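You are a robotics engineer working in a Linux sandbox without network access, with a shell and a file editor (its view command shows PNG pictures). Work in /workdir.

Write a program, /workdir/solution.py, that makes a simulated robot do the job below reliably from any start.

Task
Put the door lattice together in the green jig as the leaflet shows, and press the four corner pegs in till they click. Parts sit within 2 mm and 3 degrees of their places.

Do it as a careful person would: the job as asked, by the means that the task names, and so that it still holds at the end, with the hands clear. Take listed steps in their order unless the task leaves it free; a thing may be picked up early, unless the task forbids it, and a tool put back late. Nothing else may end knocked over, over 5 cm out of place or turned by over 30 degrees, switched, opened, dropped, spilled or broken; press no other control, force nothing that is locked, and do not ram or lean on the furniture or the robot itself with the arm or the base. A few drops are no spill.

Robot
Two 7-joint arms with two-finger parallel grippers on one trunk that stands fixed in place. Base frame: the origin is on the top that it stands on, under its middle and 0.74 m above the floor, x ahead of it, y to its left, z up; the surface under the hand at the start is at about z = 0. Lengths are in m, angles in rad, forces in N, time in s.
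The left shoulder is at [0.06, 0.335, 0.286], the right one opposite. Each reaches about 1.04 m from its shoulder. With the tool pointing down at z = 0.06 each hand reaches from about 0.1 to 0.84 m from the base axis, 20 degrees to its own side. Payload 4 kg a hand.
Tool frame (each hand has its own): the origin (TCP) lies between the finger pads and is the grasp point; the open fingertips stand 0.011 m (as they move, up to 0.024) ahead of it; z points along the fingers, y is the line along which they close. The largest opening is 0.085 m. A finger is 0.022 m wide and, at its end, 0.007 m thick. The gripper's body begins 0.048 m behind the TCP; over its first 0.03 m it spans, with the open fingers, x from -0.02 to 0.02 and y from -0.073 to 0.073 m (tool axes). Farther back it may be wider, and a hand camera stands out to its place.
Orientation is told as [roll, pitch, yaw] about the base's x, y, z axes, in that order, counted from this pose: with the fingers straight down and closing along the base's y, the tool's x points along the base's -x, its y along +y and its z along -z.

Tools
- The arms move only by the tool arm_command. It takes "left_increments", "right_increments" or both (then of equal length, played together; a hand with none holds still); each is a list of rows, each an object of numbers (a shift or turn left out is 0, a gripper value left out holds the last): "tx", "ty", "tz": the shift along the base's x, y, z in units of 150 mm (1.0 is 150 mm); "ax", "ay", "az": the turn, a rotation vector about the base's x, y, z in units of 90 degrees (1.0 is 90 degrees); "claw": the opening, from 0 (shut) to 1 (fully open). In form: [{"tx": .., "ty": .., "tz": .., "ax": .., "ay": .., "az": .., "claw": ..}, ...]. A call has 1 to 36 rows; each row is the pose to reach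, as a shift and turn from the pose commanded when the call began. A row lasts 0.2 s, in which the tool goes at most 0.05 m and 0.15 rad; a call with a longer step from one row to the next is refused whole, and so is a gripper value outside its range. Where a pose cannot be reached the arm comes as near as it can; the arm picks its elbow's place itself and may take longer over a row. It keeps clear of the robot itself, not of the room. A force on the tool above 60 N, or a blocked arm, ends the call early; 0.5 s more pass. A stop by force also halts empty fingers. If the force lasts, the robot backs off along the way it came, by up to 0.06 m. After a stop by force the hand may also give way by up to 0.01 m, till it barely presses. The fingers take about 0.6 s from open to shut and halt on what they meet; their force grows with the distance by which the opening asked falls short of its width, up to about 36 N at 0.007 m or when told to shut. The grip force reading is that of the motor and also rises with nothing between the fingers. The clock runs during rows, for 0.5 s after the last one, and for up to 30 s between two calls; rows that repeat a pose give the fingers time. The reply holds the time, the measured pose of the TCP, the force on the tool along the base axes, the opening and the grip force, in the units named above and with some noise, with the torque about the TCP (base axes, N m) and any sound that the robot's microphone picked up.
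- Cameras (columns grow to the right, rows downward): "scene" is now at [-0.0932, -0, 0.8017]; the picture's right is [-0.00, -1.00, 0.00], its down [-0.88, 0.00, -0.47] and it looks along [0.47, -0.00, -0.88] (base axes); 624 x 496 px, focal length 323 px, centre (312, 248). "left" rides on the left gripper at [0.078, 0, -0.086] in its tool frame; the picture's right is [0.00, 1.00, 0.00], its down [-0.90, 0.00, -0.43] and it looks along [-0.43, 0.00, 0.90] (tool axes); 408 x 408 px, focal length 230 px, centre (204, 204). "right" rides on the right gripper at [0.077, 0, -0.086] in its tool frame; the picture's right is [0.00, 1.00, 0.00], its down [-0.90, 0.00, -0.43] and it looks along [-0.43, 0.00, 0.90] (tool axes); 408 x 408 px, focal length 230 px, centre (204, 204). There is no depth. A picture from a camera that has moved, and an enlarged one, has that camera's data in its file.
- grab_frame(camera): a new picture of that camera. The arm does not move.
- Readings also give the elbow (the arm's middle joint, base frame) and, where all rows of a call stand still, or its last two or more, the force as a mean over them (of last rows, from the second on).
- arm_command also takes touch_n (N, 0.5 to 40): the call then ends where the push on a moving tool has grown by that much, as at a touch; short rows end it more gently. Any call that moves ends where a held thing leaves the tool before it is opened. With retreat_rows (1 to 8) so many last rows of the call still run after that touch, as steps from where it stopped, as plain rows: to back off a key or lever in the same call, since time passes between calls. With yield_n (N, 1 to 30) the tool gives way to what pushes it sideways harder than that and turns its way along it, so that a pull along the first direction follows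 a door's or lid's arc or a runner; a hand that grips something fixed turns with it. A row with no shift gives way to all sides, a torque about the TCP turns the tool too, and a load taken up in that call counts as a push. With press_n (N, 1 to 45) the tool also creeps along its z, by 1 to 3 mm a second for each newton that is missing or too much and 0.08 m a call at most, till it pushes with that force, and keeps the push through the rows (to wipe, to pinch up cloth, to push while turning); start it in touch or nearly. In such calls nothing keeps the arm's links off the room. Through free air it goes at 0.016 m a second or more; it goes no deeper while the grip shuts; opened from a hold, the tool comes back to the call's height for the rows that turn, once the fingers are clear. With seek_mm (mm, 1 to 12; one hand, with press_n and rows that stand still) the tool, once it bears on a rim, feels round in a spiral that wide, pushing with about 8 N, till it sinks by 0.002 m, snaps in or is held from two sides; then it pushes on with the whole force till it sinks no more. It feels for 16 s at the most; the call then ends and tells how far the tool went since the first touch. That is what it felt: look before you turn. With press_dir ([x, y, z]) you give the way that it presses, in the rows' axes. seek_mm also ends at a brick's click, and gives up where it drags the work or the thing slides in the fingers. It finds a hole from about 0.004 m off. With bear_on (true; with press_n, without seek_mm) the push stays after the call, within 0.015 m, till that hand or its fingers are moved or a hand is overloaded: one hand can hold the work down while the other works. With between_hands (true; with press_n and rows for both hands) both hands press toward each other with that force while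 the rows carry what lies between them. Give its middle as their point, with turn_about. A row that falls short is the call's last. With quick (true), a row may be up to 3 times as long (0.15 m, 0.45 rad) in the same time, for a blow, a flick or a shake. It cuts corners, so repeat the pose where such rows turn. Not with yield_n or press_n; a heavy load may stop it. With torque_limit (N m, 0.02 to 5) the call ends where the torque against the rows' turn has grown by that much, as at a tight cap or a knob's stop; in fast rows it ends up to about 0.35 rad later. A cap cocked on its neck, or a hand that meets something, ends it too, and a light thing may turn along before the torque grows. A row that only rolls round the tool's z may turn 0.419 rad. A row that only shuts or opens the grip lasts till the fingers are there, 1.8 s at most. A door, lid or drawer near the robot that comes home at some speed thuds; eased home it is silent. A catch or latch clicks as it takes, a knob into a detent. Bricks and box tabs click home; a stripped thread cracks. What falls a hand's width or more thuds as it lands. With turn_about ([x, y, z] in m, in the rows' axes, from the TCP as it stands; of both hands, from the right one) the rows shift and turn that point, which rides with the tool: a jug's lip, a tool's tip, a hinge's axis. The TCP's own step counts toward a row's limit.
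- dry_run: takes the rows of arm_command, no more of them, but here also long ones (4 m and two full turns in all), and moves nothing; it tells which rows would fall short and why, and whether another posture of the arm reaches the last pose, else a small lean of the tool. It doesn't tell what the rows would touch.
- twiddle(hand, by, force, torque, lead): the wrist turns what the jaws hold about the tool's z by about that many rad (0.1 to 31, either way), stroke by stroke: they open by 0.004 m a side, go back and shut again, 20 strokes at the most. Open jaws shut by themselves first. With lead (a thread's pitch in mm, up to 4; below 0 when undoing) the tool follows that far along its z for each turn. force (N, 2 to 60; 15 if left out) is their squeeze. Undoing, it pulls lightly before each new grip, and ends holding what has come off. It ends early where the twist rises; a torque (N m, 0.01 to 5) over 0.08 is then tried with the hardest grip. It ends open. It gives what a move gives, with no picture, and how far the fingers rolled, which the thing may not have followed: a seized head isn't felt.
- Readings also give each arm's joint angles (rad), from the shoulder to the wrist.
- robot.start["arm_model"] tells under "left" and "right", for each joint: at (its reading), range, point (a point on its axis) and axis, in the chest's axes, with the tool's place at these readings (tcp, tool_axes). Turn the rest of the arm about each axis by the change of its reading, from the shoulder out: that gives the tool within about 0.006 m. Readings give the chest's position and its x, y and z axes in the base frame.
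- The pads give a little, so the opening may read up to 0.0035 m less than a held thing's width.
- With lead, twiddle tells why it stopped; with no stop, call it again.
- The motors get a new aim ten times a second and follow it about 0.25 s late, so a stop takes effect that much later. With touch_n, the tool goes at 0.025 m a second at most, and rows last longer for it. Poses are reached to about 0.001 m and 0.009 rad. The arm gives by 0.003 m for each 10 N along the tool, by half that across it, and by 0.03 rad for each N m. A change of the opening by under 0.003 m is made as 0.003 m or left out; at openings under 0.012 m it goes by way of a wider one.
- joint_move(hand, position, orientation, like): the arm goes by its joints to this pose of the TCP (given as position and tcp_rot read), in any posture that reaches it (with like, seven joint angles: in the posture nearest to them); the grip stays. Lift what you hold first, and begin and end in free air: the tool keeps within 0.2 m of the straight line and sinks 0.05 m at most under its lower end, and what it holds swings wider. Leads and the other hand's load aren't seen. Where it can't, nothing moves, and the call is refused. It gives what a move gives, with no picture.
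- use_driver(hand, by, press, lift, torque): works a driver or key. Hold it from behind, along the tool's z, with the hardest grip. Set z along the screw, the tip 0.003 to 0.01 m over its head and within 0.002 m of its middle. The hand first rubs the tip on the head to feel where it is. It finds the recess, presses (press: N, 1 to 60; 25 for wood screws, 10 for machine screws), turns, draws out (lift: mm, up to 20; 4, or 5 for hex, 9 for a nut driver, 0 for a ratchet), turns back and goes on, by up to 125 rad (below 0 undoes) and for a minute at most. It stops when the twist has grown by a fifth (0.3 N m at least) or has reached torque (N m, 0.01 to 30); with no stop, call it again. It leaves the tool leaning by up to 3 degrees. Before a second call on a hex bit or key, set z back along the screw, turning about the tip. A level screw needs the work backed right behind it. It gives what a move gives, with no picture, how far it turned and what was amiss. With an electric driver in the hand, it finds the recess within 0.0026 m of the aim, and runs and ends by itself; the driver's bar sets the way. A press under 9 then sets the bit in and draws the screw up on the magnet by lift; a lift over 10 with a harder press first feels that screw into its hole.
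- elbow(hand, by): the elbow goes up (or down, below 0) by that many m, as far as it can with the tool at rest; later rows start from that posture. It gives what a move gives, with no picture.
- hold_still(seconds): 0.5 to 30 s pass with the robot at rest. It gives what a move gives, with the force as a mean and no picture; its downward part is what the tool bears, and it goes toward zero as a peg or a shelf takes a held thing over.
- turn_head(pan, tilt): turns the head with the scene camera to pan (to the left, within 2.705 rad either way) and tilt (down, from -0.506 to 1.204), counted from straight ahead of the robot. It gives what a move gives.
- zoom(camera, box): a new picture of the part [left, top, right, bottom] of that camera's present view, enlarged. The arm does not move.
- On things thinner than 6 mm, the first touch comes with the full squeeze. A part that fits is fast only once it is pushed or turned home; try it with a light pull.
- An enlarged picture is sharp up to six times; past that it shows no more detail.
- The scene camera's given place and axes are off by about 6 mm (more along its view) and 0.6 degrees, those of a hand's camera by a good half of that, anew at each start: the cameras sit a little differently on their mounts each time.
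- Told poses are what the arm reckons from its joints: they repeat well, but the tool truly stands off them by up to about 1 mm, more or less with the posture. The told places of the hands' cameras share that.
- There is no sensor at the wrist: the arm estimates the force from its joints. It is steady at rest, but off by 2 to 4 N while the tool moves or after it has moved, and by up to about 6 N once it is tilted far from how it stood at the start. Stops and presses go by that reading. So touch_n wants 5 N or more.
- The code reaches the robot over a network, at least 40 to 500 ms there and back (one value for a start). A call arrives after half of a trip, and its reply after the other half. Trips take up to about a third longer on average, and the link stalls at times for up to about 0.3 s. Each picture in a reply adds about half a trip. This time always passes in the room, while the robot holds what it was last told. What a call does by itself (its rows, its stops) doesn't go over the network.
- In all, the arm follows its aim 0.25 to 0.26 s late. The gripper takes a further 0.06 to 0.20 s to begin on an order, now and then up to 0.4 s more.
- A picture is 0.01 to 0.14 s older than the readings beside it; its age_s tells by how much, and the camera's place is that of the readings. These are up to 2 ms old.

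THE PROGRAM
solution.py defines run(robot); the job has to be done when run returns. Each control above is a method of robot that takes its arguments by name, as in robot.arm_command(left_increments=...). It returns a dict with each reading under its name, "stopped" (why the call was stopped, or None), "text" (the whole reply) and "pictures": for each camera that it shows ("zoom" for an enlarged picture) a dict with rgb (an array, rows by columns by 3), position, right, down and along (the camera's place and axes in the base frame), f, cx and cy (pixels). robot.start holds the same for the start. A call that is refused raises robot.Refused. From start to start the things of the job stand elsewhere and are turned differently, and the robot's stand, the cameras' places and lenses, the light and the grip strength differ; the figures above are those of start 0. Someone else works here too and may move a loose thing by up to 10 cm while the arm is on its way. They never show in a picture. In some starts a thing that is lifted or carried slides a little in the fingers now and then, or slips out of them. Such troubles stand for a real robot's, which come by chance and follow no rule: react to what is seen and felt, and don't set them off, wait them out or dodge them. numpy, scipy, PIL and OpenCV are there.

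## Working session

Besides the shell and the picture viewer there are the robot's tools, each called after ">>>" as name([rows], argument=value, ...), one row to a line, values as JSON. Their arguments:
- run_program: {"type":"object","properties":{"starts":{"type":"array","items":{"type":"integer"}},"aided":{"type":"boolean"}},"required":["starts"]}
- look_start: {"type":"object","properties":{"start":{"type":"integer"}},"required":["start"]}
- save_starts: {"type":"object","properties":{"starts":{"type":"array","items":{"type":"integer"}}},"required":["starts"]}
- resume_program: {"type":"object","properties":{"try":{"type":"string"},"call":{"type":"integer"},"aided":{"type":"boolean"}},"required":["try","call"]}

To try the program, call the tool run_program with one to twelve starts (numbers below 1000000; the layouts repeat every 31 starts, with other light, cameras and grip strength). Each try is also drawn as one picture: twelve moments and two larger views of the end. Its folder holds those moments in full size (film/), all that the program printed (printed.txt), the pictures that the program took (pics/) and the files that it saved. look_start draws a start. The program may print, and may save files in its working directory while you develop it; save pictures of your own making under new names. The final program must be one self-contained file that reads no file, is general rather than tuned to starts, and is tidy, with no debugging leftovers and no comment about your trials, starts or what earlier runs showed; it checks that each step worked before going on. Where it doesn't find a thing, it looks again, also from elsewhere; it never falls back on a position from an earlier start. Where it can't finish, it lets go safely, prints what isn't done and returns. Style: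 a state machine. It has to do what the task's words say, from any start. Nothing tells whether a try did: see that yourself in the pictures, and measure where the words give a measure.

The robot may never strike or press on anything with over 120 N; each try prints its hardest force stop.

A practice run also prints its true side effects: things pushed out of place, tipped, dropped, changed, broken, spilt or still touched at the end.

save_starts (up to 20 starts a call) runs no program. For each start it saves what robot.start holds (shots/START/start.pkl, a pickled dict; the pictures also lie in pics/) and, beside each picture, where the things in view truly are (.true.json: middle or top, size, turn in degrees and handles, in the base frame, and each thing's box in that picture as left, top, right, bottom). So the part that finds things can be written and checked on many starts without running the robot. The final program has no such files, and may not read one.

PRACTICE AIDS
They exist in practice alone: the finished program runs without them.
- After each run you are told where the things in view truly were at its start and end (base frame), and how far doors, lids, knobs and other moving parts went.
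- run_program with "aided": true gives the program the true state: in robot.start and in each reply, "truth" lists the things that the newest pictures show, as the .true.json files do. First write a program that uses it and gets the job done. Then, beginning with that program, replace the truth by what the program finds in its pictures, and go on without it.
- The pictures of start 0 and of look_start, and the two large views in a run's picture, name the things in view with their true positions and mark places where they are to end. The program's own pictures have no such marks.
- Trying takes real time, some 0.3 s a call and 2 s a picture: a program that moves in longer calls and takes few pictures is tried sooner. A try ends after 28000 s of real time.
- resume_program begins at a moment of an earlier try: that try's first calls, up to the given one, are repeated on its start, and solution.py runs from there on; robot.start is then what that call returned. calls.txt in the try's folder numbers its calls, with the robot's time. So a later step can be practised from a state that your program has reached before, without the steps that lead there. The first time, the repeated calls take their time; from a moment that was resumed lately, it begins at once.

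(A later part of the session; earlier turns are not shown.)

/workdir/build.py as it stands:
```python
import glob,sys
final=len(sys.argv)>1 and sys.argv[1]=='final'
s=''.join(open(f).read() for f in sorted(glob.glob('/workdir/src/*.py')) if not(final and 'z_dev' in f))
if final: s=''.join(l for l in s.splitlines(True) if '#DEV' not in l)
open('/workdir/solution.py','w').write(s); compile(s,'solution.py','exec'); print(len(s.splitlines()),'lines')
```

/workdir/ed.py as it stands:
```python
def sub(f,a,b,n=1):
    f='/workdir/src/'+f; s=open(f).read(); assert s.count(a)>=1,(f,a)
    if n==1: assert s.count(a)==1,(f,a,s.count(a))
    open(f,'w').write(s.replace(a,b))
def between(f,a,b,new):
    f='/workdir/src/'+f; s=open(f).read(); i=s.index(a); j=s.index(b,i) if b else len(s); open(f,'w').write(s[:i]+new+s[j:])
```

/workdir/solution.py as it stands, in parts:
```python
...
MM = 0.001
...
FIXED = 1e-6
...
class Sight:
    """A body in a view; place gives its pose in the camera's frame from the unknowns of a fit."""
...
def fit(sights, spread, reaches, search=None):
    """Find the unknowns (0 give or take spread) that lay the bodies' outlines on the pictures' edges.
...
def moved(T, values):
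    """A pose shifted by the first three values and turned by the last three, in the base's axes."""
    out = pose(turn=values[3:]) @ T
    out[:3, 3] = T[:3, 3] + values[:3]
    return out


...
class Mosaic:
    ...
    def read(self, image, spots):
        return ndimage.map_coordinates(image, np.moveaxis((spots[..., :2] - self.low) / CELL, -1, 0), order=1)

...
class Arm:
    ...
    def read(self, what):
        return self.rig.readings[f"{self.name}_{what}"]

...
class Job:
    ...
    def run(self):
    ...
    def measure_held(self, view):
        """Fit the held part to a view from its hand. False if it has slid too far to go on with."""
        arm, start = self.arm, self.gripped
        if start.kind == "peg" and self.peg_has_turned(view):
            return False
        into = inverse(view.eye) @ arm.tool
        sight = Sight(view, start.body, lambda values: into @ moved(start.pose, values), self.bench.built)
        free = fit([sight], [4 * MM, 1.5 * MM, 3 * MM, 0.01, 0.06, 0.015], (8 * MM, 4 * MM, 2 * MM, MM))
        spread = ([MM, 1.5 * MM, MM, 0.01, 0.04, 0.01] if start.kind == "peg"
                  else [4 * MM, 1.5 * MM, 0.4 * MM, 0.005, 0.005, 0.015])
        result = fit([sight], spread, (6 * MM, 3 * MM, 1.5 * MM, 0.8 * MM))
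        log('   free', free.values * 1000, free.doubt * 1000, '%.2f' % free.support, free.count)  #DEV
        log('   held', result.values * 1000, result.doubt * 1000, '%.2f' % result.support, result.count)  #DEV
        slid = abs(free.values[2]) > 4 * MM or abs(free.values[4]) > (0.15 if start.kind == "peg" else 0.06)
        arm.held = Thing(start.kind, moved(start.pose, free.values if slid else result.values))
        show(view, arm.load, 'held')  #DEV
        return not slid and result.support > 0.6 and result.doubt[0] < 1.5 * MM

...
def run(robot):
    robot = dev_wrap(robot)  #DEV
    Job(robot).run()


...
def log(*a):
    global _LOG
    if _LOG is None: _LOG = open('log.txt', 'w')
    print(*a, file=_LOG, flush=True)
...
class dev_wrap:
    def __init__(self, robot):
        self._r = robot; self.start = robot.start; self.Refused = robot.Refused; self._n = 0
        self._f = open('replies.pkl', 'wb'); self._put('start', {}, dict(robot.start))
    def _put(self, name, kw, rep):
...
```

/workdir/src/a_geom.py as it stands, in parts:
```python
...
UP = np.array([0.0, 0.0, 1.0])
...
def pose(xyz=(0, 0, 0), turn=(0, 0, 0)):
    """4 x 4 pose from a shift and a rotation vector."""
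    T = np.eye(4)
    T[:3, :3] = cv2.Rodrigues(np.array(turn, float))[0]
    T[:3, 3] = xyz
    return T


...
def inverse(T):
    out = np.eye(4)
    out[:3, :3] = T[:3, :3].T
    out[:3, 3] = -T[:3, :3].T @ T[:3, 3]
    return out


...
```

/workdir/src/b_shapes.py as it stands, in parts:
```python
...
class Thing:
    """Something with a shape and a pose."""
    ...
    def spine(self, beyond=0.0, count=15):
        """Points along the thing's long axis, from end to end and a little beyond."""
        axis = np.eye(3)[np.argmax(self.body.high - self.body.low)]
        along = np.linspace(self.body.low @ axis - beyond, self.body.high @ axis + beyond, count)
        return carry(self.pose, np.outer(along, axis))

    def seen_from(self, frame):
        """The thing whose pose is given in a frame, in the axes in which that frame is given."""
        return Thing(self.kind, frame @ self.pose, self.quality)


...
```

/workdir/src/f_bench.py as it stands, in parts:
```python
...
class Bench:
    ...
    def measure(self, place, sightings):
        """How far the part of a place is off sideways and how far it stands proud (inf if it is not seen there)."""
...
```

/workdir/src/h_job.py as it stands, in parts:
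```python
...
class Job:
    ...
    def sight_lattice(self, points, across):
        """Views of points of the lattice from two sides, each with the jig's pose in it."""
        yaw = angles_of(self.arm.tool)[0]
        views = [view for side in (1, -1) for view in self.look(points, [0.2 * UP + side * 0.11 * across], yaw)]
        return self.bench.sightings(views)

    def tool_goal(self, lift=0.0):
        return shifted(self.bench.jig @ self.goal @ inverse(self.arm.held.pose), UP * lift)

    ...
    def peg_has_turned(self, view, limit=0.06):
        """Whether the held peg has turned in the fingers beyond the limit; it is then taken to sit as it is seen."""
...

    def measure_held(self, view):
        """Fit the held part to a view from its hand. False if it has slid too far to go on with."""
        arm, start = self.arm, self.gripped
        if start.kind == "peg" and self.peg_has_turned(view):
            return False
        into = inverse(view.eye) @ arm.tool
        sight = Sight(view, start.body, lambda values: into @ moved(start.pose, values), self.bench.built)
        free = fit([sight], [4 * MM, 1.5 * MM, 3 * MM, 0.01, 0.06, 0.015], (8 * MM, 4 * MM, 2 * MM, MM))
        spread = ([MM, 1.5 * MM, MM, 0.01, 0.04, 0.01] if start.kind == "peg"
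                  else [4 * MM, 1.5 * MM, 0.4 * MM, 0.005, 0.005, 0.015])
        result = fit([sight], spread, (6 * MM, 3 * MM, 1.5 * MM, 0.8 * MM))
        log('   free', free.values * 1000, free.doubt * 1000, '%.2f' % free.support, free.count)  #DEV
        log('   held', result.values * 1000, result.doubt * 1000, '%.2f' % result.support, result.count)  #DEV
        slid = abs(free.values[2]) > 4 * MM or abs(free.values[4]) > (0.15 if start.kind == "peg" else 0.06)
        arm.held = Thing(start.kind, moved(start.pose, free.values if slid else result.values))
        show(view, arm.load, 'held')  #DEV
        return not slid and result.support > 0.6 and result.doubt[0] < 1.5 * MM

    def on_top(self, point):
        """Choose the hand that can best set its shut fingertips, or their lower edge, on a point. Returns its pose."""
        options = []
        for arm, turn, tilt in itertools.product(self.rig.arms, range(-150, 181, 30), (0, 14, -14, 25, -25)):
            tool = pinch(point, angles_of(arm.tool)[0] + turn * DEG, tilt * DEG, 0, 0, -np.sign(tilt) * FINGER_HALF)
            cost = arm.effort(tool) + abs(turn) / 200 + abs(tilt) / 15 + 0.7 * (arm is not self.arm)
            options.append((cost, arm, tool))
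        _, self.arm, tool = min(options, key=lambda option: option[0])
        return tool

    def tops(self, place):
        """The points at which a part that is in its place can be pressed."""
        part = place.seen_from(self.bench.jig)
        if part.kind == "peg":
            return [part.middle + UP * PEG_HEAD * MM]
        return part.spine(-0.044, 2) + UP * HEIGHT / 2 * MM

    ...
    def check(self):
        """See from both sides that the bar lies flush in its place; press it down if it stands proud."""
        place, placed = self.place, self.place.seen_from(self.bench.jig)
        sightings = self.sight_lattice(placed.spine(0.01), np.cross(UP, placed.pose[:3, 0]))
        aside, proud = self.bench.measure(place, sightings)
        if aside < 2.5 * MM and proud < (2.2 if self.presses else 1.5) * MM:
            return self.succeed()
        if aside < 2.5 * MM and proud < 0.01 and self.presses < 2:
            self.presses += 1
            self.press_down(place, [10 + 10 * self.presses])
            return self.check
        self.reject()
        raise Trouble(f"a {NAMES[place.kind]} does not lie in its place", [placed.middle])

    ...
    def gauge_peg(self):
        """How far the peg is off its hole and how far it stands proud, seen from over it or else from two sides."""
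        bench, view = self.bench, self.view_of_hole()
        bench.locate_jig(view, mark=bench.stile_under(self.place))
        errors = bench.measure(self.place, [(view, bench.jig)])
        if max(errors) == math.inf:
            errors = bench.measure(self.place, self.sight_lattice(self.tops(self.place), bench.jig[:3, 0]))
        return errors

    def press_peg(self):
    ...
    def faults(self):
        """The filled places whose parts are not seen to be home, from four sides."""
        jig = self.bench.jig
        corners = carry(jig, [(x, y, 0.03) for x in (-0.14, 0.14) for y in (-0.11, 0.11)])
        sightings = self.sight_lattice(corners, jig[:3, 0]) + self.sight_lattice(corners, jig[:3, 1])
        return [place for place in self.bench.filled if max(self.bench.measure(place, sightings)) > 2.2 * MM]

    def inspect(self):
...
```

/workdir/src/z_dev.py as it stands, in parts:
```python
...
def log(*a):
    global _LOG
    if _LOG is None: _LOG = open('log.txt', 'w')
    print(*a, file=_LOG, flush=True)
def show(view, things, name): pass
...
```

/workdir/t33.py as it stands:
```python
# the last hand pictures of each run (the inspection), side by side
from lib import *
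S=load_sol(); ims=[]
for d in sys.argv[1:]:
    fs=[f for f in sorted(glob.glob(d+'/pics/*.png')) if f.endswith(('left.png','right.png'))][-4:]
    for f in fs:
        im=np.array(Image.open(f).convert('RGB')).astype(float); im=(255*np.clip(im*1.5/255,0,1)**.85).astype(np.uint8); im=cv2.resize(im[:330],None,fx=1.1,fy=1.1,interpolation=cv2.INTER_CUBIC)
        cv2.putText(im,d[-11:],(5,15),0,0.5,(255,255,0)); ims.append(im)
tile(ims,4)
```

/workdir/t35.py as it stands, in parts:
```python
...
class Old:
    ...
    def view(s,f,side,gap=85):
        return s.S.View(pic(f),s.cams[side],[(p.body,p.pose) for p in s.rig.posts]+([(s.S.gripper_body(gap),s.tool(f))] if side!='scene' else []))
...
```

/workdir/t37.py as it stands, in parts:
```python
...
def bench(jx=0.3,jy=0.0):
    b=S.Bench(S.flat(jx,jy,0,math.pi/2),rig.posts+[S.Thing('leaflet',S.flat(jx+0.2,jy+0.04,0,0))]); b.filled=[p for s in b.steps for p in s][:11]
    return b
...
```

View /workdir/pics/a.png

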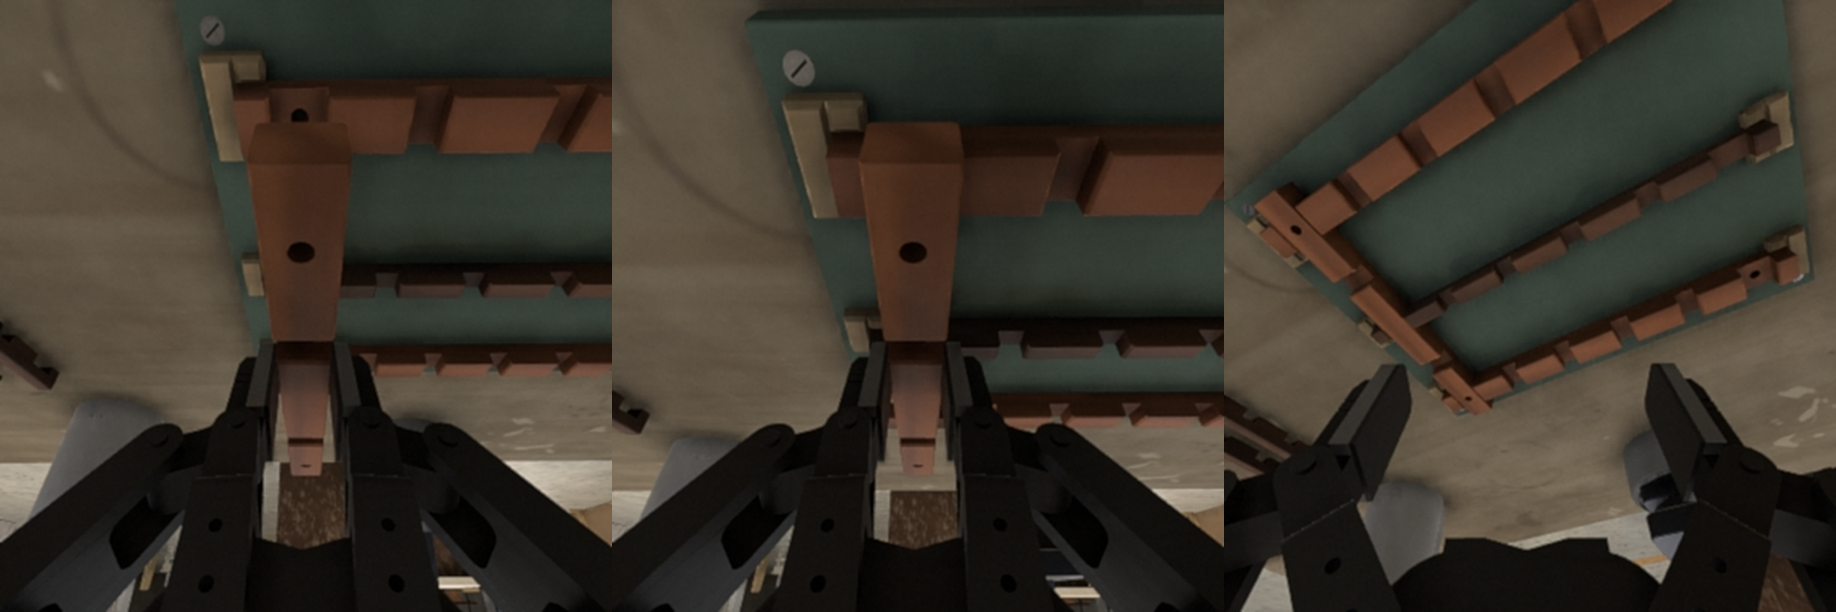

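```bash
cd /workdir && grep -n "pic " runs/026_start55/log.txt | awk '{print NR, $3, $4}' | awk '$2>=125 && $2<=160'; ls runs/026_start55/pics | grep png | grep -v ^000 | awk '{print NR, $1}' | sed -n 40,62p | tr '\n' ';'
```

```text
39 125 grab_frame
40 127 grab_frame
41 129 grab_frame
42 131 zoom
43 138 grab_frame
44 140 grab_frame
45 152 grab_frame
40 151_right.png;41 153_right.png;42 155_zoom.png;43 163_right.png;44 165_right.png;45 178_right.png;46 197_right.png;47 200_right.png;48 202_right.png;49 204_right.png;50 210_left.png;51 212_zoom.png;52 218_left.png;53 220_left.png;54 230_left.png;55 232_left.png;56 236_right.png;57 238_right.png;58 240_zoom.png;59 248_right.png;60 250_right.png;61 259_right.png;62 261_right.png;
```

```bash
cd /workdir && python3 -c "
from PIL import Image
ims=[Image.open(f'runs/026_start55/pics/{n}_right.png').convert('RGB').resize((612,612),Image.LANCZOS) for n in (163,165,178)]
o=Image.new('RGB',(612*3,612))
for i,m in enumerate(ims): o.paste(m,(612*i,0))
o.save('pics/a.png')"
```

```text
(no output)
```

View /workdir/pics/a.png

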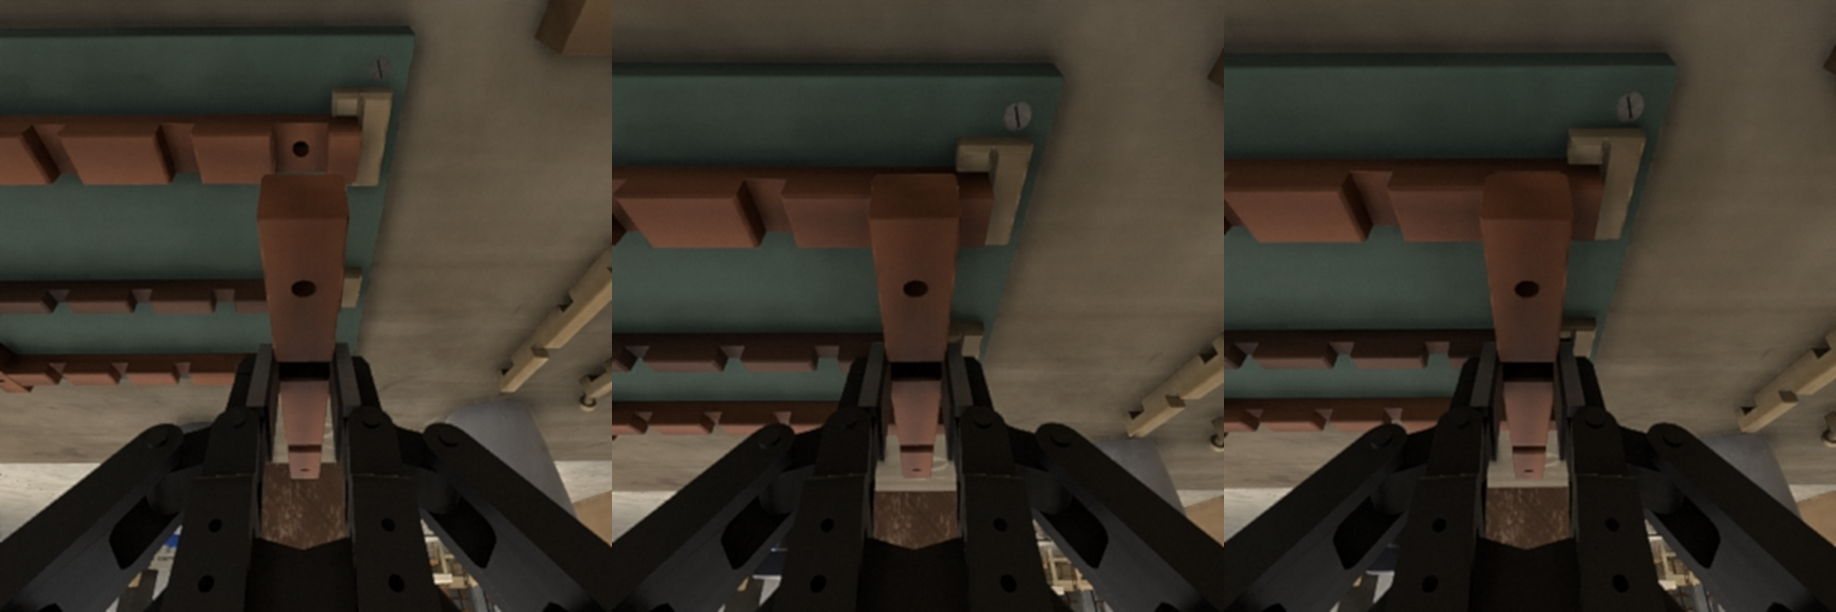

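```bash
cd /workdir && cat replay.py rp.py; sed -n '/^def refine/,/^def calibrate/p' src/c_vision.py; grep -n "^FIXED" src/*.py; cat lib.py
```

```text
"""Replay a recorded run offline: python3 replay.py runs/NNN_startS [from_call to_call] ; draws overlays to pics/ov"""
import sys,os,glob,pickle,time,json,shutil,numpy as np,cv2
from PIL import Image
from rp import replies
d=os.path.abspath(sys.argv[1]); lo=int(sys.argv[2]) if len(sys.argv)>2 else 10**9; hi=int(sys.argv[3]) if len(sys.argv)>3 else 10**9
src=sys.argv[4] if len(sys.argv)>4 else d+'/solution.py'
R=replies(d); F=sorted(glob.glob(d+'/pics/*.png')); st={f.split('_')[-1][:-4]:f for f in F if os.path.basename(f).startswith('000_')}
F=[f for f in F if not os.path.basename(f).startswith('000_')]; meta=[json.load(open(f[:-4]+'.json')) for f in F]
k=0
for i,(n,kw,rep) in enumerate(R):
    for cam,p in (rep.get('pictures') or {}).items():
        if i==0: p['rgb']=np.array(Image.open(st[cam]).convert('RGB')) if cam in st else np.zeros((408,408,3),np.uint8)
        else:
            while k<len(F) and not(np.allclose(meta[k]['position'],p['position'],atol=1e-6) and abs(meta[k]['cx']-p['cx'])<1e-3 and abs(meta[k]['cy']-p['cy'])<1e-3): k+=1
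            p['file']=F[k]; k+=1
class Done(BaseException): pass
class Fake:
    class Refused(Exception): pass
    start=R[0][2]; n=0
    def __getattr__(s,name):
        def call(**kw):
            Fake.n+=1
            if Fake.n>=len(R) or Fake.n>hi: raise Done
            if R[Fake.n][0]!=name: print('diverged at',Fake.n,name,R[Fake.n][0]); raise Done
            rep=R[Fake.n][2]
            for p in (rep.get('pictures') or {}).values(): p['rgb']=np.array(Image.open(p['file']).convert('RGB'))
            return rep
        return call
shutil.rmtree('/workdir/pics/ov',ignore_errors=True); os.makedirs('/workdir/pics/ov'); os.makedirs('/tmp/rp',exist_ok=True); os.chdir('/tmp/rp')
import types; mod=types.ModuleType('sol'); sys.modules['sol']=mod; G=mod.__dict__; exec(compile(open(src).read(),src,'exec'),G)
COL=dict(rail=(255,0,0),stile=(255,160,0),dark=(255,0,255),pale=(0,255,255),peg=(0,255,0),block=(80,80,255)); cnt=[0]
def show(v,things,name):
    if Fake.n<lo: return
    S=1.5; im=(255*np.clip(v.rgb*1.5/255,0,1)**0.85).astype(np.uint8); im=cv2.resize(im,None,fx=S,fy=S,interpolation=cv2.INTER_CUBIC)
    for t in things:
        if t.body.colour is None: continue
        o=G['Outline'](v,t.body,G['inverse'](v.eye)@t.pose,[u for u in things if u is not t],0.001)
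        for u in o.uv: cv2.circle(im,(int((u[0]*S-.5)*16),int((u[1]*S-.5)*16)),14,COL.get(t.kind,(255,255,255)),-1,cv2.LINE_AA,4)
    cv2.putText(im,f'{Fake.n} {name}',(5,15),0,0.5,(255,255,0)); cnt[0]+=1
    Image.fromarray(im).save(f'/workdir/pics/ov/{cnt[0]:03d}_{Fake.n}_{name}.png')
G['show']=show
t0=time.time()
try:
    if os.environ.get('PROF'):
        import cProfile,pstats; pr=cProfile.Profile(); pr.enable()
    G['run'](Fake())
except Done: pass
if os.environ.get('PROF'): pr.disable(); pstats.Stats(pr).sort_stats('cumtime').print_stats(30)
print('replayed',Fake.n,'cpu %.0f'%(time.time()-t0))
fs=sorted(glob.glob('/workdir/pics/ov/*.png'))[:9]
if fs:
    ims=[np.array(Image.open(f)) for f in fs]; h=max(i.shape[0] for i in ims); w=max(i.shape[1] for i in ims); c=min(3,len(ims))
    W=np.zeros((h*((len(ims)+c-1)//c),w*c,3),np.uint8)
    for k,i in enumerate(ims): W[(k//c)*h:(k//c)*h+i.shape[0],(k%c)*w:(k%c)*w+i.shape[1]]=i
    Image.fromarray(W).save('/workdir/pics/a.png')
import pickle,glob,json,numpy as np
from PIL import Image
def replies(d):
    f=open(d+'/replies.pkl','rb'); out=[]
    while True:
        try: out.append(pickle.load(f))
        except EOFError: return out
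def refine(thing, views, others, spread, reach):
    """The thing at the pose that suits the views best, and the fit.

    spread tells how far it may be shifted and turned, along and about level axes whose x is its heading.
    """
    axes, spread = flat(0, 0, 0, heading(thing.pose))[:3, :3], np.maximum(spread, FIXED)

    def at(values):
        return moved(thing.pose, (values.reshape(2, 3) @ axes.T).ravel())

    def placer(view):
        into = inverse(view.eye)
        return lambda values: into @ at(values)

    sights = [Sight(view, thing.body, placer(view), others) for view in views]
    result = fit(sights, spread, (reach, 2 * MM, MM), spread * [1, 1, 1, 0, 1, 1])
    return Thing(thing.kind, at(result.values), result.support), result
src/c_vision.py:103:FIXED = 1e-6
import sys,os,types,glob,pickle,numpy as np
from PIL import Image
def load_sol(path='/workdir/solution.py'):
    mod=types.ModuleType('sol'); sys.modules['sol']=mod; os.makedirs('/tmp/rp',exist_ok=True)
    exec(compile(open(path).read(),path,'exec'),mod.__dict__); return mod
def fake_rig(S,d='/workdir/runs/010_start1'):
    from rp import replies
    st=replies(d)[0][2]
    for p in st['pictures'].values(): p['rgb']=np.zeros((408,408,3),np.uint8)
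    class R: start=st
    return S.Rig(R())
def state(S,f):
    d=pickle.load(open(f,'rb')); b=S.Bench(d['jig'],[S.Thing(*t) for t in d['walls']])
    allp=[p for s in b.steps for p in s]; b.filled=[allp[i] for i in d['filled']]; b.loose=[S.Thing(*t) for t in d['loose']]
    return b,d
import json,cv2
class Rec:
    """Recorded run: views by call number."""
    def __init__(s,S,d):
        from rp import replies
        s.S,s.d=S,d; s.R=R=replies(d); F=[f for f in sorted(glob.glob(d+'/pics/*.png')) if not os.path.basename(f).startswith('000_')]
        meta=[json.load(open(f[:-4]+'.json')) for f in F]; k=0
        for i,(n,kw,rep) in enumerate(R[1:],1):
            for cam,p in (rep.get('pictures') or {}).items():
                while k<len(F) and not(np.allclose(meta[k]['position'],p['position'],atol=1e-6) and abs(meta[k]['cx']-p['cx'])<1e-3 and abs(meta[k]['cy']-p['cy'])<1e-3): k+=1
                p['file']=F[k]; k+=1
        s.rig=fake_rig(S,d)
    def at(s,n):
        fs=sorted(glob.glob(s.d+'/state*.pkl'),key=lambda f:int(f.split('state')[-1][:-4]))
        f=[f for f in fs if int(f.split('state')[-1][:-4])<=n][-1]; b,d=state(s.S,f)
        for c,v in zip((s.rig.camera,s.rig.arms[0].camera,s.rig.arms[1].camera),d['cams']): c.correction,c.table_colour=v
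        s.rig.readings.update(d['readings']); return b
    def view(s,n):
        S=s.S; name,kw,rep=s.R[n]; p=dict(list(rep['pictures'].values())[0]); p['rgb']=np.array(Image.open(p['file']).convert('RGB'))
        for r in s.R[:n]:
            if r[0] not in('grab_frame','zoom'): s.rig.readings.update(r[2])
        bl=[(t.body,t.pose) for t in s.rig.posts]
        if kw['camera']=='scene': return S.View(p,s.rig.camera,bl)
        arm=s.rig.arms[kw['camera']=='right']
        return S.View(p,arm.camera,bl+[(S.gripper_body(round(arm.gap/S.MM)),arm.tool)])
    def combs(s):
        """(spot, picture calls) of each comb"""
        out=[];cur=None
        for l in open(s.d+'/log.txt'):
            if l.startswith('STATE'): cur=[] if l.split()[1]=='comb' else None
            elif cur is not None and l.split()[0]=='pic': cur.append(int(l.split()[1]))
            elif cur and l.split()[0]=='astray': out.append((np.array(l[l.index('[')+1:l.index(']')].split(),float)/1000,cur,l[l.index(']')+1:].strip()))
        return out
COL=dict(rail=(255,0,0),stile=(255,160,0),dark=(255,0,255),pale=(0,255,255),peg=(0,255,0),block=(80,80,255))
def overlay(S,v,things,text='',k=1.5):
    im=(255*np.clip(v.rgb*1.5/255,0,1)**0.85).astype(np.uint8); im=cv2.resize(im,None,fx=k,fy=k,interpolation=cv2.INTER_CUBIC)
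    for t in things:
        if t.body.colour is None: continue
        o=S.Outline(v,t.body,S.inverse(v.eye)@t.pose,[u for u in things if u is not t],0.001)
        for u in o.uv: cv2.circle(im,(int((u[0]*k-.5)*16),int((u[1]*k-.5)*16)),14,COL.get(t.kind,(255,255,255)),-1,cv2.LINE_AA,4)
    cv2.putText(im,text,(5,15),0,0.5,(255,255,0)); return im
def tile(ims,c=3,out='/workdir/pics/a.png'):
    h=max(i.shape[0] for i in ims); w=max(i.shape[1] for i in ims); c=min(c,len(ims)); W=np.zeros((h*((len(ims)+c-1)//c),w*c,3),np.uint8)
    for k,i in enumerate(ims): W[(k//c)*h:(k//c)*h+i.shape[0],(k%c)*w:(k%c)*w+i.shape[1]]=i
    Image.fromarray(W).save(out)
```

```bash
cd /workdir && cat > t42.py <<'EOF'
# replay runs with an extra log of how well the earlier measurement of the held part fits each new view
import sys,subprocess,os
for d in sys.argv[2:]:
    s=open(d+'/solution.py').read()
    key="        slid = abs(free.values[2]) > 4 * MM"
    assert key in s
    s=s.replace(key,'''        same = fit([Sight(view, start.body, lambda values: into @ moved(arm.held.pose, values), self.bench.built)], [FIXED] * 6, (0.8 * MM,))
        print('SAME', start.kind, 'first' if arm.held is start else 'again', 'same %.2f new %.2f' % (same.support, result.support), 'shift', (moved(start.pose, result.values)[:3, 3] - arm.held.middle) * 1000, flush=True)
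'''+key).replace("open('log.txt', 'w')","open('/dev/null','w')").replace("open('replies.pkl', 'wb')","open('/dev/null','wb')")
    f='/tmp/sol_%s.py'%sys.argv[1]; open(f,'w').write(s)
    o=subprocess.run(['python3','replay.py',d,'999999','999999',f],capture_output=True,text=True)
    print('==',d); print(o.stdout,o.stderr[-500:],flush=True)
EOF
sed -i "s#^shutil.rmtree('/workdir/pics/ov',ignore_errors=True); os.makedirs('/workdir/pics/ov');#shutil.rmtree('/workdir/pics/ov',ignore_errors=True); os.makedirs('/workdir/pics/ov',exist_ok=True);#" replay.py
(python3 t42.py a runs/026_start55 runs/026_start24 runs/026_start104 > o1.txt 2>&1 & sleep 2; python3 t42.py b runs/026_start86 runs/026_start21 > o2.txt 2>&1; wait); cat o1.txt o2.txt | grep -v "first"
```

```text
== runs/026_start55
SAME rail again same 0.99 new 0.98 shift [-0.32  0.08  0.06]
SAME rail again same 0.97 new 0.98 shift [-0.36 -0.07  0.07]
SAME dark again same 0.92 new 0.98 shift [ 0.5  -0.21 -0.03]
SAME stile again same 0.98 new 0.99 shift [-0.09 -0.33 -0.06]
SAME stile again same 0.94 new 0.88 shift [ 2.2   0.54 -0.54]
SAME stile again same 0.74 new 0.77 shift [ 1.68 -0.19  0.12]
Setback: a short frame stile does not go into its place
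SAME stile again same 0.99 new 0.99 shift [ 0.07 -0.07 -0.06]
SAME pale again same 0.59 new 0.99 shift [-0.05  0.44 -0.02]
SAME pale again same 0.98 new 0.99 shift [-0.14  0.01 -0.01]
SAME pale again same 0.96 new 0.95 shift [ 0.02  0.09 -0.12]
SAME pale again same 0.96 new 0.97 shift [ 0.43 -0.1  -0.13]
SAME dark again same 0.95 new 0.96 shift [ 0.06 -0.34 -0.08]
SAME dark again same 0.99 new 1.00 shift [-0.07 -0.17 -0.05]
Not in place: 2 x short lattice bar
replayed 528 cpu 172
 
== runs/026_start24
Setback: a long frame rail slipped out of the fingers
SAME rail again same 0.95 new 0.99 shift [-0.12  0.46 -0.03]
SAME rail again same 1.00 new 1.00 shift [ 0.01 -0.06 -0.04]
SAME dark again same 0.96 new 0.97 shift [ 0.2   0.28 -0.16]
SAME stile again same 0.97 new 0.95 shift [ 0.43 -0.15 -0.38]
SAME stile again same 0.69 new 0.98 shift [-2.43 -0.12  0.1 ]
SAME pale again same 1.00 new 1.00 shift [-0.35  0.29  0.01]
SAME pale again same 0.99 new 0.99 shift [ 0.01  0.3  -0.04]
SAME pale again same 0.93 new 0.95 shift [-0.   -0.24 -0.15]
SAME pale again same 0.89 new 0.95 shift [-0.39 -0.1   0.04]
SAME dark again same 0.70 new 0.75 shift [-0.15 -0.06  0.02]
SAME dark again same 0.71 new 0.85 shift [ 0.08  0.63 -0.07]
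The lattice is together and its pegs are home.
replayed 468 cpu 215
 
== runs/026_start104
SAME rail again same 0.94 new 1.00 shift [-0.35 -0.33  0.05]
SAME rail again same 0.94 new 0.93 shift [ 0.25  0.05 -0.08]
SAME dark again same 1.00 new 1.00 shift [ 0.16 -0.14  0.05]
SAME stile again same 0.70 new 0.99 shift [-1.7  -0.27 -0.06]
SAME stile again same 0.99 new 0.99 shift [-0.22 -0.18  0.09]
SAME pale again same 1.00 new 0.99 shift [ 0.12  0.26 -0.09]
SAME pale again same 1.00 new 0.98 shift [-0.19 -0.36 -0.03]
SAME pale again same 0.90 new 0.90 shift [ 0.26 -0.47 -0.11]
SAME pale again same 0.90 new 0.90 shift [ 0.12  0.02 -0.08]
SAME dark again same 0.97 new 0.94 shift [ 0.27 -0.27  0.08]
SAME dark again same 0.99 new 0.97 shift [-0.02 -0.08  0.08]
The lattice is together and its pegs are home.
replayed 436 cpu 66
 
== runs/026_start86
SAME rail again same 1.00 new 0.99 shift [-0.38 -0.04 -0.05]
SAME rail again same 0.99 new 0.99 shift [ 0.08  0.09 -0.  ]
SAME dark again same 1.00 new 1.00 shift [-0.25  0.01  0.06]
SAME stile again same 1.00 new 1.00 shift [ 0.2  -0.15 -0.06]
SAME stile again same 0.92 new 0.99 shift [0.5  0.41 0.03]
SAME pale again same 0.98 new 1.00 shift [-0.48 -0.16 -0.  ]
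SAME pale again same 0.99 new 0.99 shift [ 0.11 -0.22 -0.07]
Setback: a short lattice bar slipped out of the fingers
SAME pale again same 0.88 new 0.88 shift [-0.2  -0.07  0.  ]
SAME pale again same 0.97 new 0.97 shift [ 0.02 -0.26 -0.08]
SAME dark again same 0.87 new 0.94 shift [0.18 0.4  0.03]
SAME dark again same 0.86 new 0.96 shift [-0.02  0.62  0.05]
The lattice is together and its pegs are home.
replayed 462 cpu 122
 
== runs/026_start21
SAME rail again same 0.98 new 0.97 shift [ 0.17  0.19 -0.07]
SAME rail again same 1.00 new 1.00 shift [-0.33  0.1  -0.11]
SAME dark again same 0.93 new 0.96 shift [ 0.3   0.16 -0.01]
SAME stile again same 1.00 new 1.00 shift [-0.29 -0.19 -0.06]
SAME stile again same 0.99 new 1.00 shift [-0.24 -0.11 -0.04]
SAME pale again same 1.00 new 1.00 shift [ 0.09  0.01 -0.01]
SAME pale again same 1.00 new 1.00 shift [-0.08 -0.13 -0.04]
SAME pale again same 1.00 new 1.00 shift [-0.15 -0.12 -0.07]
SAME pale again same 0.96 new 0.96 shift [ 0.23  0.05 -0.02]
SAME dark again same 1.00 new 1.00 shift [-0.15 -0.03 -0.03]
SAME dark again same 1.00 new 1.00 shift [ 0.1  -0.12 -0.02]
The lattice is together and its pegs are home.
replayed 444 cpu 109
 
```

```bash
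cd /workdir && cat > e1.py <<'EOF'
from ed import sub, between
between('h_job.py', '    def measure_held(self, view):', '    def on_top(self, point):', '''    def measure_held(self, view):
        """Fit the held part to a view from its hand. False if it has slid too far to go on with."""
        arm, start = self.arm, self.gripped
        if start.kind == "peg" and self.peg_has_turned(view):
            return False
        into = inverse(view.eye) @ arm.tool

        def fit_from(part, spread, reaches):
            sight = Sight(view, part.body, lambda values: into @ moved(part.pose, values), self.bench.built)
            return fit([sight], spread, reaches)

        free = fit_from(start, [4 * MM, 1.5 * MM, 3 * MM, 0.01, 0.06, 0.015], (8 * MM, 4 * MM, 2 * MM, MM))
        spread = ([MM, 1.5 * MM, MM, 0.01, 0.04, 0.01] if start.kind == "peg"
                  else [4 * MM, 1.5 * MM, 0.4 * MM, 0.005, 0.005, 0.015])
        result = fit_from(start, spread, (6 * MM, 3 * MM, 1.5 * MM, 0.8 * MM))
        log('   free', free.values * 1000, free.doubt * 1000, '%.2f' % free.support, free.count)  #DEV
        log('   held', result.values * 1000, result.doubt * 1000, '%.2f' % result.support, result.count)  #DEV
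        # Close over parts of its own colour the fit can be misled, so an earlier one stands while it suits better.
        if arm.held is not start and fit_from(arm.held, [FIXED] * 6, [0.8 * MM]).support > max(result.support, 0.8):
            log('   kept')  #DEV
            return True
        slid = abs(free.values[2]) > 4 * MM or abs(free.values[4]) > (0.15 if start.kind == "peg" else 0.06)
        arm.held = Thing(start.kind, moved(start.pose, free.values if slid else result.values))
        show(view, arm.load, 'held')  #DEV
        return not slid and result.support > 0.6 and result.doubt[0] < 1.5 * MM

''')
sub('h_job.py', '''    def tool_goal(self, lift=0.0):''', '''    def gauge(self, place):
        """How far the part of a place is off sideways and how far it stands proud, seen close by from two sides."""
        part = place.seen_from(self.bench.jig)
        if part.kind == "peg":
            return self.bench.measure(place, self.sight_lattice(self.tops(place), self.bench.jig[:3, 0]))
        return self.bench.measure(place, self.sight_lattice(part.spine(0.01), np.cross(UP, part.pose[:3, 0])))

    def tool_goal(self, lift=0.0):''')
sub('h_job.py', '''        sightings = self.sight_lattice(placed.spine(0.01), np.cross(UP, placed.pose[:3, 0]))
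        aside, proud = self.bench.measure(place, sightings)
''', '''        aside, proud = self.gauge(place)
''')
sub('h_job.py', '''        if max(errors) == math.inf:
            errors = bench.measure(self.place, self.sight_lattice(self.tops(self.place), bench.jig[:3, 0]))
        return errors
''', '''        return errors if max(errors) < math.inf else self.gauge(self.place)
''')
sub('h_job.py', '''        """The filled places whose parts are not seen to be home, from four sides."""''',
 '''        """The filled places whose parts are not seen to be home, neither from round the lattice nor close by."""''')
sub('h_job.py', '''        return [place for place in self.bench.filled if max(self.bench.measure(place, sightings)) > 2.2 * MM]
''', '''        doubtful = [place for place in self.bench.filled if max(self.bench.measure(place, sightings)) > 2.2 * MM]
        return [place for place in doubtful if max(self.gauge(place)) > 2.2 * MM]
''')
EOF
python3 e1.py && python3 build.py && awk 'length>120 && !/#DEV/' src/[a-h]*.py; grep -n "errand.*peg" runs/026_start24/log.txt runs/026_start55/log.txt runs/026_start86/log.txt | cut -c1-200
```

```text
2350 lines
runs/026_start24/log.txt:488:   errand right pegS(346,-342,7 q0.65) carry [118.  88.  30.] cost 0.43 open 26 [118.89 -22.5    0.  ] [-5.08  0.   24.46]
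runs/026_start24/log.txt:496:   errand right pegS(346,-344,7 q0.93) carry [118.  88.  30.] cost 0.43 open 26 [111.42 -22.5    0.  ] [-5.08  0.   24.46]
runs/026_start24/log.txt:532:   errand right pegS(287,-352,7 q0.81) lay_down None cost 2.51 open 26 [-154.83  -22.5     0.  ] [ 5.08  0.   20.25]
runs/026_start24/log.txt:539:   errand right pegS(287,-353,7 q0.77) lay_down None cost 2.51 open 26 [-151.07  -22.5     0.  ] [ 5.08  0.   20.25]
runs/026_start24/log.txt:552:   errand right pegS(340,-240,7 q1.00) carry [118. -88.  30.] cost 0.83 open 26 [ 90.  -22.5  -0. ] [-5.08  0.   24.46]
runs/026_start24/log.txt:559:   errand right pegS(333,-235,7 q0.79) carry [118. -88.  30.] cost 0.94 open 26 [ 91.28 -22.5    0.  ] [-5.08  0.   24.46]
runs/026_start24/log.txt:593:   errand left pegS(472,-144,7 q0.70) lay_down None cost 2.65 open 26 [ -3.  -22.5   0. ] [ 5.08 -0.   20.25]
runs/026_start24/log.txt:602:   errand left pegS(472,-145,7 q0.81) lay_down None cost 2.65 open 26 [ -1.58 -22.5    0.  ] [ 5.08  0.   20.25]
runs/026_start24/log.txt:615:   errand left pegS(340,240,7 q1.00) carry [-118.   88.   30.] cost 0.66 open 26 [-90.  -22.5   0. ] [-5.08  0.   24.46]
runs/026_start24/log.txt:623:   errand left pegS(343,240,7 q0.96) carry [-118.   88.   30.] cost 0.66 open 26 [-88.99 -22.5    0.  ] [-5.08  0.   24.46]
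runs/026_start24/log.txt:658:   errand right pegS(111,-407,7 q0.70) lay_down None cost 5.48 open 39 [133.78 -38.     0.  ] [ 6.    2.5  19.93]
runs/026_start24/log.txt:666:   errand right pegS(115,-408,7 q0.93) lay_down None cost 5.40 open 39 [116.51 -38.     0.  ] [ 6.    2.5  19.93]
runs/026_start24/log.txt:679:   errand right pegS(340,-240,7 q1.00) carry [-118.  -88.   30.] cost 0.96 open 26 [ 90.  -22.5  -0. ] [-5.08  0.   24.46]
runs/026_start24/log.txt:686:   errand right pegS(338,-237,7 q0.79) carry [-118.  -88.   30.] cost 0.95 open 26 [ 91.  -22.5   0. ] [-5.08 -0.   24.46]
runs/026_start55/log.txt:539:   errand right pegS(472,-145,7 q0.64) carry [118.  88.  30.] cost 0.43 open 26 [175.76 -22.5    0.  ] [-5.08  0.   24.46]
runs/026_start55/log.txt:547:   errand right pegS(470,-145,7 q0.79) carry [118.  88.  30.] cost 0.43 open 26 [177.52 -22.5    0.  ] [-5.08 -0.   24.46]
runs/026_start55/log.txt:584:   errand right pegS(353,-348,7 q0.70) lay_down None cost 2.51 open 26 [-138.09  -22.5     0.  ] [ 5.08  0.   20.25]
runs/026_start55/log.txt:592:   errand right pegS(347,-346,7 q0.93) carry [118. -88.  30.] cost 0.60 open 26 [118.82 -22.5   -0.  ] [-5.08  0.   24.46]
runs/026_start55/log.txt:625:   errand right pegS(288,-353,7 q0.77) lay_down None cost 2.51 open 26 [-153.19  -22.5     0.  ] [ 5.08  0.   20.25]
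runs/026_start55/log.txt:633:   errand right pegS(288,-354,7 q0.73) lay_down None cost 2.51 open 26 [-149.03  -22.5     0.  ] [ 5.08  0.   20.25]
runs/026_start55/log.txt:646:   errand right pegS(340,-240,7 q1.00) carry [-118.  -88.   30.] cost 0.96 open 26 [ 90.  -22.5  -0. ] [-5.08  0.   24.46]
runs/026_start55/log.txt:653:   errand right pegS(339,-239,7 q0.82) carry [-118.  -88.   30.] cost 0.88 open 26 [ 92.55 -22.5    0.  ] [-5.08  0.   24.46]
runs/026_start55/log.txt:708:   errand right pegS(115,-408,7 q0.67) lay_down None cost 5.84 open 39 [133.52 -38.     0.  ] [ 5.59  2.45 20.25]
runs/026_start55/log.txt:721:   errand left pegS(340,220,7 q1.00) carry [-118.   88.   30.] cost 0.79 open 26 [ 45.  -22.5   0. ] [-5.08 -0.   24.46]
runs/026_start55/log.txt:730:   errand left pegS(342,220,7 q0.89) carry [-118.   88.   30.] cost 0.61 open 26 [ 47.89 -22.5   -0.  ] [-5.08  0.   24.46]
runs/026_start86/log.txt:477:   errand right pegS(348,-346,7 q0.93) carry [118.  88.  30.] cost 0.43 open 26 [116.16 -22.5    0.  ] [-5.08  0.   24.46]
runs/026_start86/log.txt:485:   errand right pegS(347,-345,7 q0.86) carry [118.  88.  30.] cost 0.43 open 26 [114.78 -22.5    0.  ] [-5.08 -0.   24.46]
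runs/026_start86/log.txt:518:   errand right pegS(475,-145,7 q0.76) carry [118. -88.  30.] cost 0.93 open 26 [176.17 -19.     0.  ] [-5.2  -0.   23.53]
runs/026_start86/log.txt:525:   errand right pegS(471,-145,7 q0.79) carry [118. -88.  30.] cost 0.59 open 26 [177.21 -22.5    0.  ] [-5.08  0.   24.46]
runs/026_start86/log.txt:561:   errand right pegS(288,-352,7 q0.74) lay_down None cost 2.51 open 26 [-149.18  -22.5     0.  ] [ 5.08  0.   20.25]
runs/026_start86/log.txt:569:   errand right pegS(289,-356,7 q0.76) lay_down None cost 2.52 open 26 [-168.47  -22.5     0.  ] [ 5.08 -0.   20.25]
runs/026_start86/log.txt:582:   errand right pegS(340,-240,7 q1.00) carry [-118.  -88.   30.] cost 0.96 open 26 [ 90.  -22.5  -0. ] [-5.08  0.   24.46]
runs/026_start86/log.txt:589:   errand right pegS(343,-238,7 q0.75) carry [-118.  -88.   30.] cost 0.99 open 26 [ 88.31 -22.5    0.  ] [-5.08  0.   24.46]
runs/026_start86/log.txt:641:   errand right pegS(115,-415,7 q0.68) lay_down None cost 4.20 open 26 [130.55 -38.     0.  ] [10.33  0.   17.14]
runs/026_start86/log.txt:652:   errand right pegS(115,-409,7 q0.86) lay_down None cost 5.82 open 39 [126.76 -38.     0.  ] [ 5.59  2.45 20.25]
runs/026_start86/log.txt:664:   errand left pegS(340,220,7 q1.00) carry [-118.   88.   30.] cost 0.79 open 26 [ 45.  -22.5   0. ] [-5.08 -0.   24.46]
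runs/026_start86/log.txt:673:   errand left pegS(341,219,7 q1.00) carry [-118.   88.   30.] cost 0.73 open 26 [ 45.4 -22.5  -0. ] [-5.08  0.   24.46]
```

>>> run_program(starts=[55,62,12], aided=true)

```text
start 55: the program ran to its end; ended at 1030 s after 494 calls; force stops 0; side effects: none; picture: runs/027_start55/film.png
truly, at the start (base frame, m): 
truly, at the end (base frame, m): 
The lattice is together and its pegs are home.

start 62: the program ran to its end; ended at 994 s after 485 calls; force stops 0; side effects: none; picture: runs/027_start62/film.png
truly, at the start (base frame, m): 
truly, at the end (base frame, m): long frame rail middle [0.262, 0.05, 0.021], turned -90.0 degrees; long frame rail middle [0.438, 0.05, 0.021], turned -90.0 degrees; long lattice bar middle [0.35, 0.05, 0.021], turned -90.0 degrees; long lattice bar middle [0.394, 0.05, 0.021], turned -90.0 degrees; long lattice bar middle [0.306, 0.051, 0.021], turned -90.0 degrees; short frame stile middle [0.351, 0.168, 0.021], turned 0.0 degrees; short frame stile middle [0.35, -0.068, 0.021], turned 0.0 degrees; short lattice bar middle [0.35, 0.074, 0.021], turned 0.0 degrees; short lattice bar middle [0.35, 0.122, 0.021], turned 180.0 degrees; short lattice bar middle [0.35, 0.026, 0.021], turned 0.0 degrees; short lattice bar middle [0.35, -0.022, 0.021], turned 0.0 degrees; corner peg middle [0.438, -0.068, 0.028], turned 125.0 degrees; corner peg middle [0.262, -0.068, 0.028], turned -28.0 degrees
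Setback: a short lattice bar slipped out of the fingers
The lattice is together and its pegs are home.

start 12: the program ran to its end; ended at 1037 s after 488 calls; force stops 0; side effects: none; picture: runs/027_start12/film.png
truly, at the start (base frame, m): 
truly, at the end (base frame, m): long frame rail middle [0.262, 0.05, 0.021], turned 90.0 degrees; long frame rail middle [0.438, 0.05, 0.021], turned -90.0 degrees; long lattice bar middle [0.35, 0.05, 0.021], turned 90.0 degrees; long lattice bar middle [0.306, 0.05, 0.021], turned -90.0 degrees; long lattice bar middle [0.394, 0.05, 0.021], turned -90.0 degrees; short frame stile middle [0.35, 0.168, 0.021], turned 0.0 degrees; short frame stile middle [0.351, -0.068, 0.021], turned 0.0 degrees; short lattice bar middle [0.35, 0.074, 0.021], turned 0.0 degrees; short lattice bar middle [0.35, -0.022, 0.021], turned 0.0 degrees; short lattice bar middle [0.35, 0.026, 0.021], turned -180.0 degrees; short lattice bar middle [0.35, 0.122, 0.021], turned -180.0 degrees; corner peg middle [0.438, 0.168, 0.028], turned -59.0 degrees; corner peg middle [0.262, 0.168, 0.028], turned -16.0 degrees; corner peg middle [0.439, -0.068, 0.028], turned 60.0 degrees; corner peg middle [0.263, -0.068, 0.027], turned -5.0 degrees
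Setback: a peg does not go into its hole
The lattice is together and its pegs are home.
```

```bash
cd /workdir && python3 t34.py runs/027_start55 runs/027_start62; grep -c kept runs/027_*/log.txt; grep -h "   seat " runs/027_*/log.txt | awk '{printf "%.0f\n",$2}' | sort -n | uniq -c; for r in 55 62 12; do awk '/STATE inspect/{f=1} f' runs/027_start$r/log.txt | grep -c "measure"; done; python3 t33.py runs/027_start55 runs/027_start62
python3 build.py final && cp solution.py old/final_v2.py && grep -n -i "log(\|show(\|dev_\|#DEV\|pickle\|open(\|truth\|import " solution.py; awk 'length>120' solution.py; grep -n "#" solution.py | grep -v "# ----" | cut -c1-170
```

```text
runs/027_start55 3 views | bars: aside max 1.1, proud max 1.3 | pegs aside [0.2 0.1 0.2 0.2] proud [-0.1  0.3  0.3 -0.3]
runs/027_start62 3 views | bars: aside max 1.0, proud max 0.3 | pegs aside [0.3 0.1 0.1 0.2] proud [-0.1  0.6  0.2 -0.1]
runs/027_start12/log.txt:3
runs/027_start55/log.txt:2
runs/027_start62/log.txt:2
      3 -1
     23 -0
      6 0
      1 1
16
15
15
2244 lines
12:import contextlib
13:import copy
14:import itertools
15:import math
16:from dataclasses import dataclass, field
17:from functools import cached_property, lru_cache
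19:import cv2
20:import numpy as np
21:from scipy import ndimage
22:from scipy.spatial.transform import Rotation
339:    r, g, b = np.moveaxis(np.log(np.maximum(rgb, 0) + 4) - np.log(table_colour + 4), -1, 0)
91:        # An edge is its two ends and the normals of its two faces.
208:# A peg's origin is under its head, and its z runs from the tip to the head.
1082:        # With a tilted hand the elbow swings out: that needs more room, and takes over some of the last joint's turn.
1208:            # Rows count from the pose last commanded, so the part of it that was not followed is taken back.
1389:# Ways to open round a thing: the play beside it and the least room to other things, in mm, and what that costs.
1391:# Ways to hold a peg: the hand's tilt in degrees, how far the peg is off the pads' middle in mm, and what that costs.
1672:        # A picture or a plan that cannot be worked out is a setback like any other.
1685:    # -- moves and looks
1779:        # Close over parts of its own colour the fit can be misled, so an earlier one stands while it suits better.
1824:            # The bar rides on a chamfer: circle with a light push till it slips in.
1851:    # -- states: getting to know the table
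1938:    # -- states: fetching a part
2092:    # -- states: putting a part in
2188:    # -- states: mishaps and the end
```

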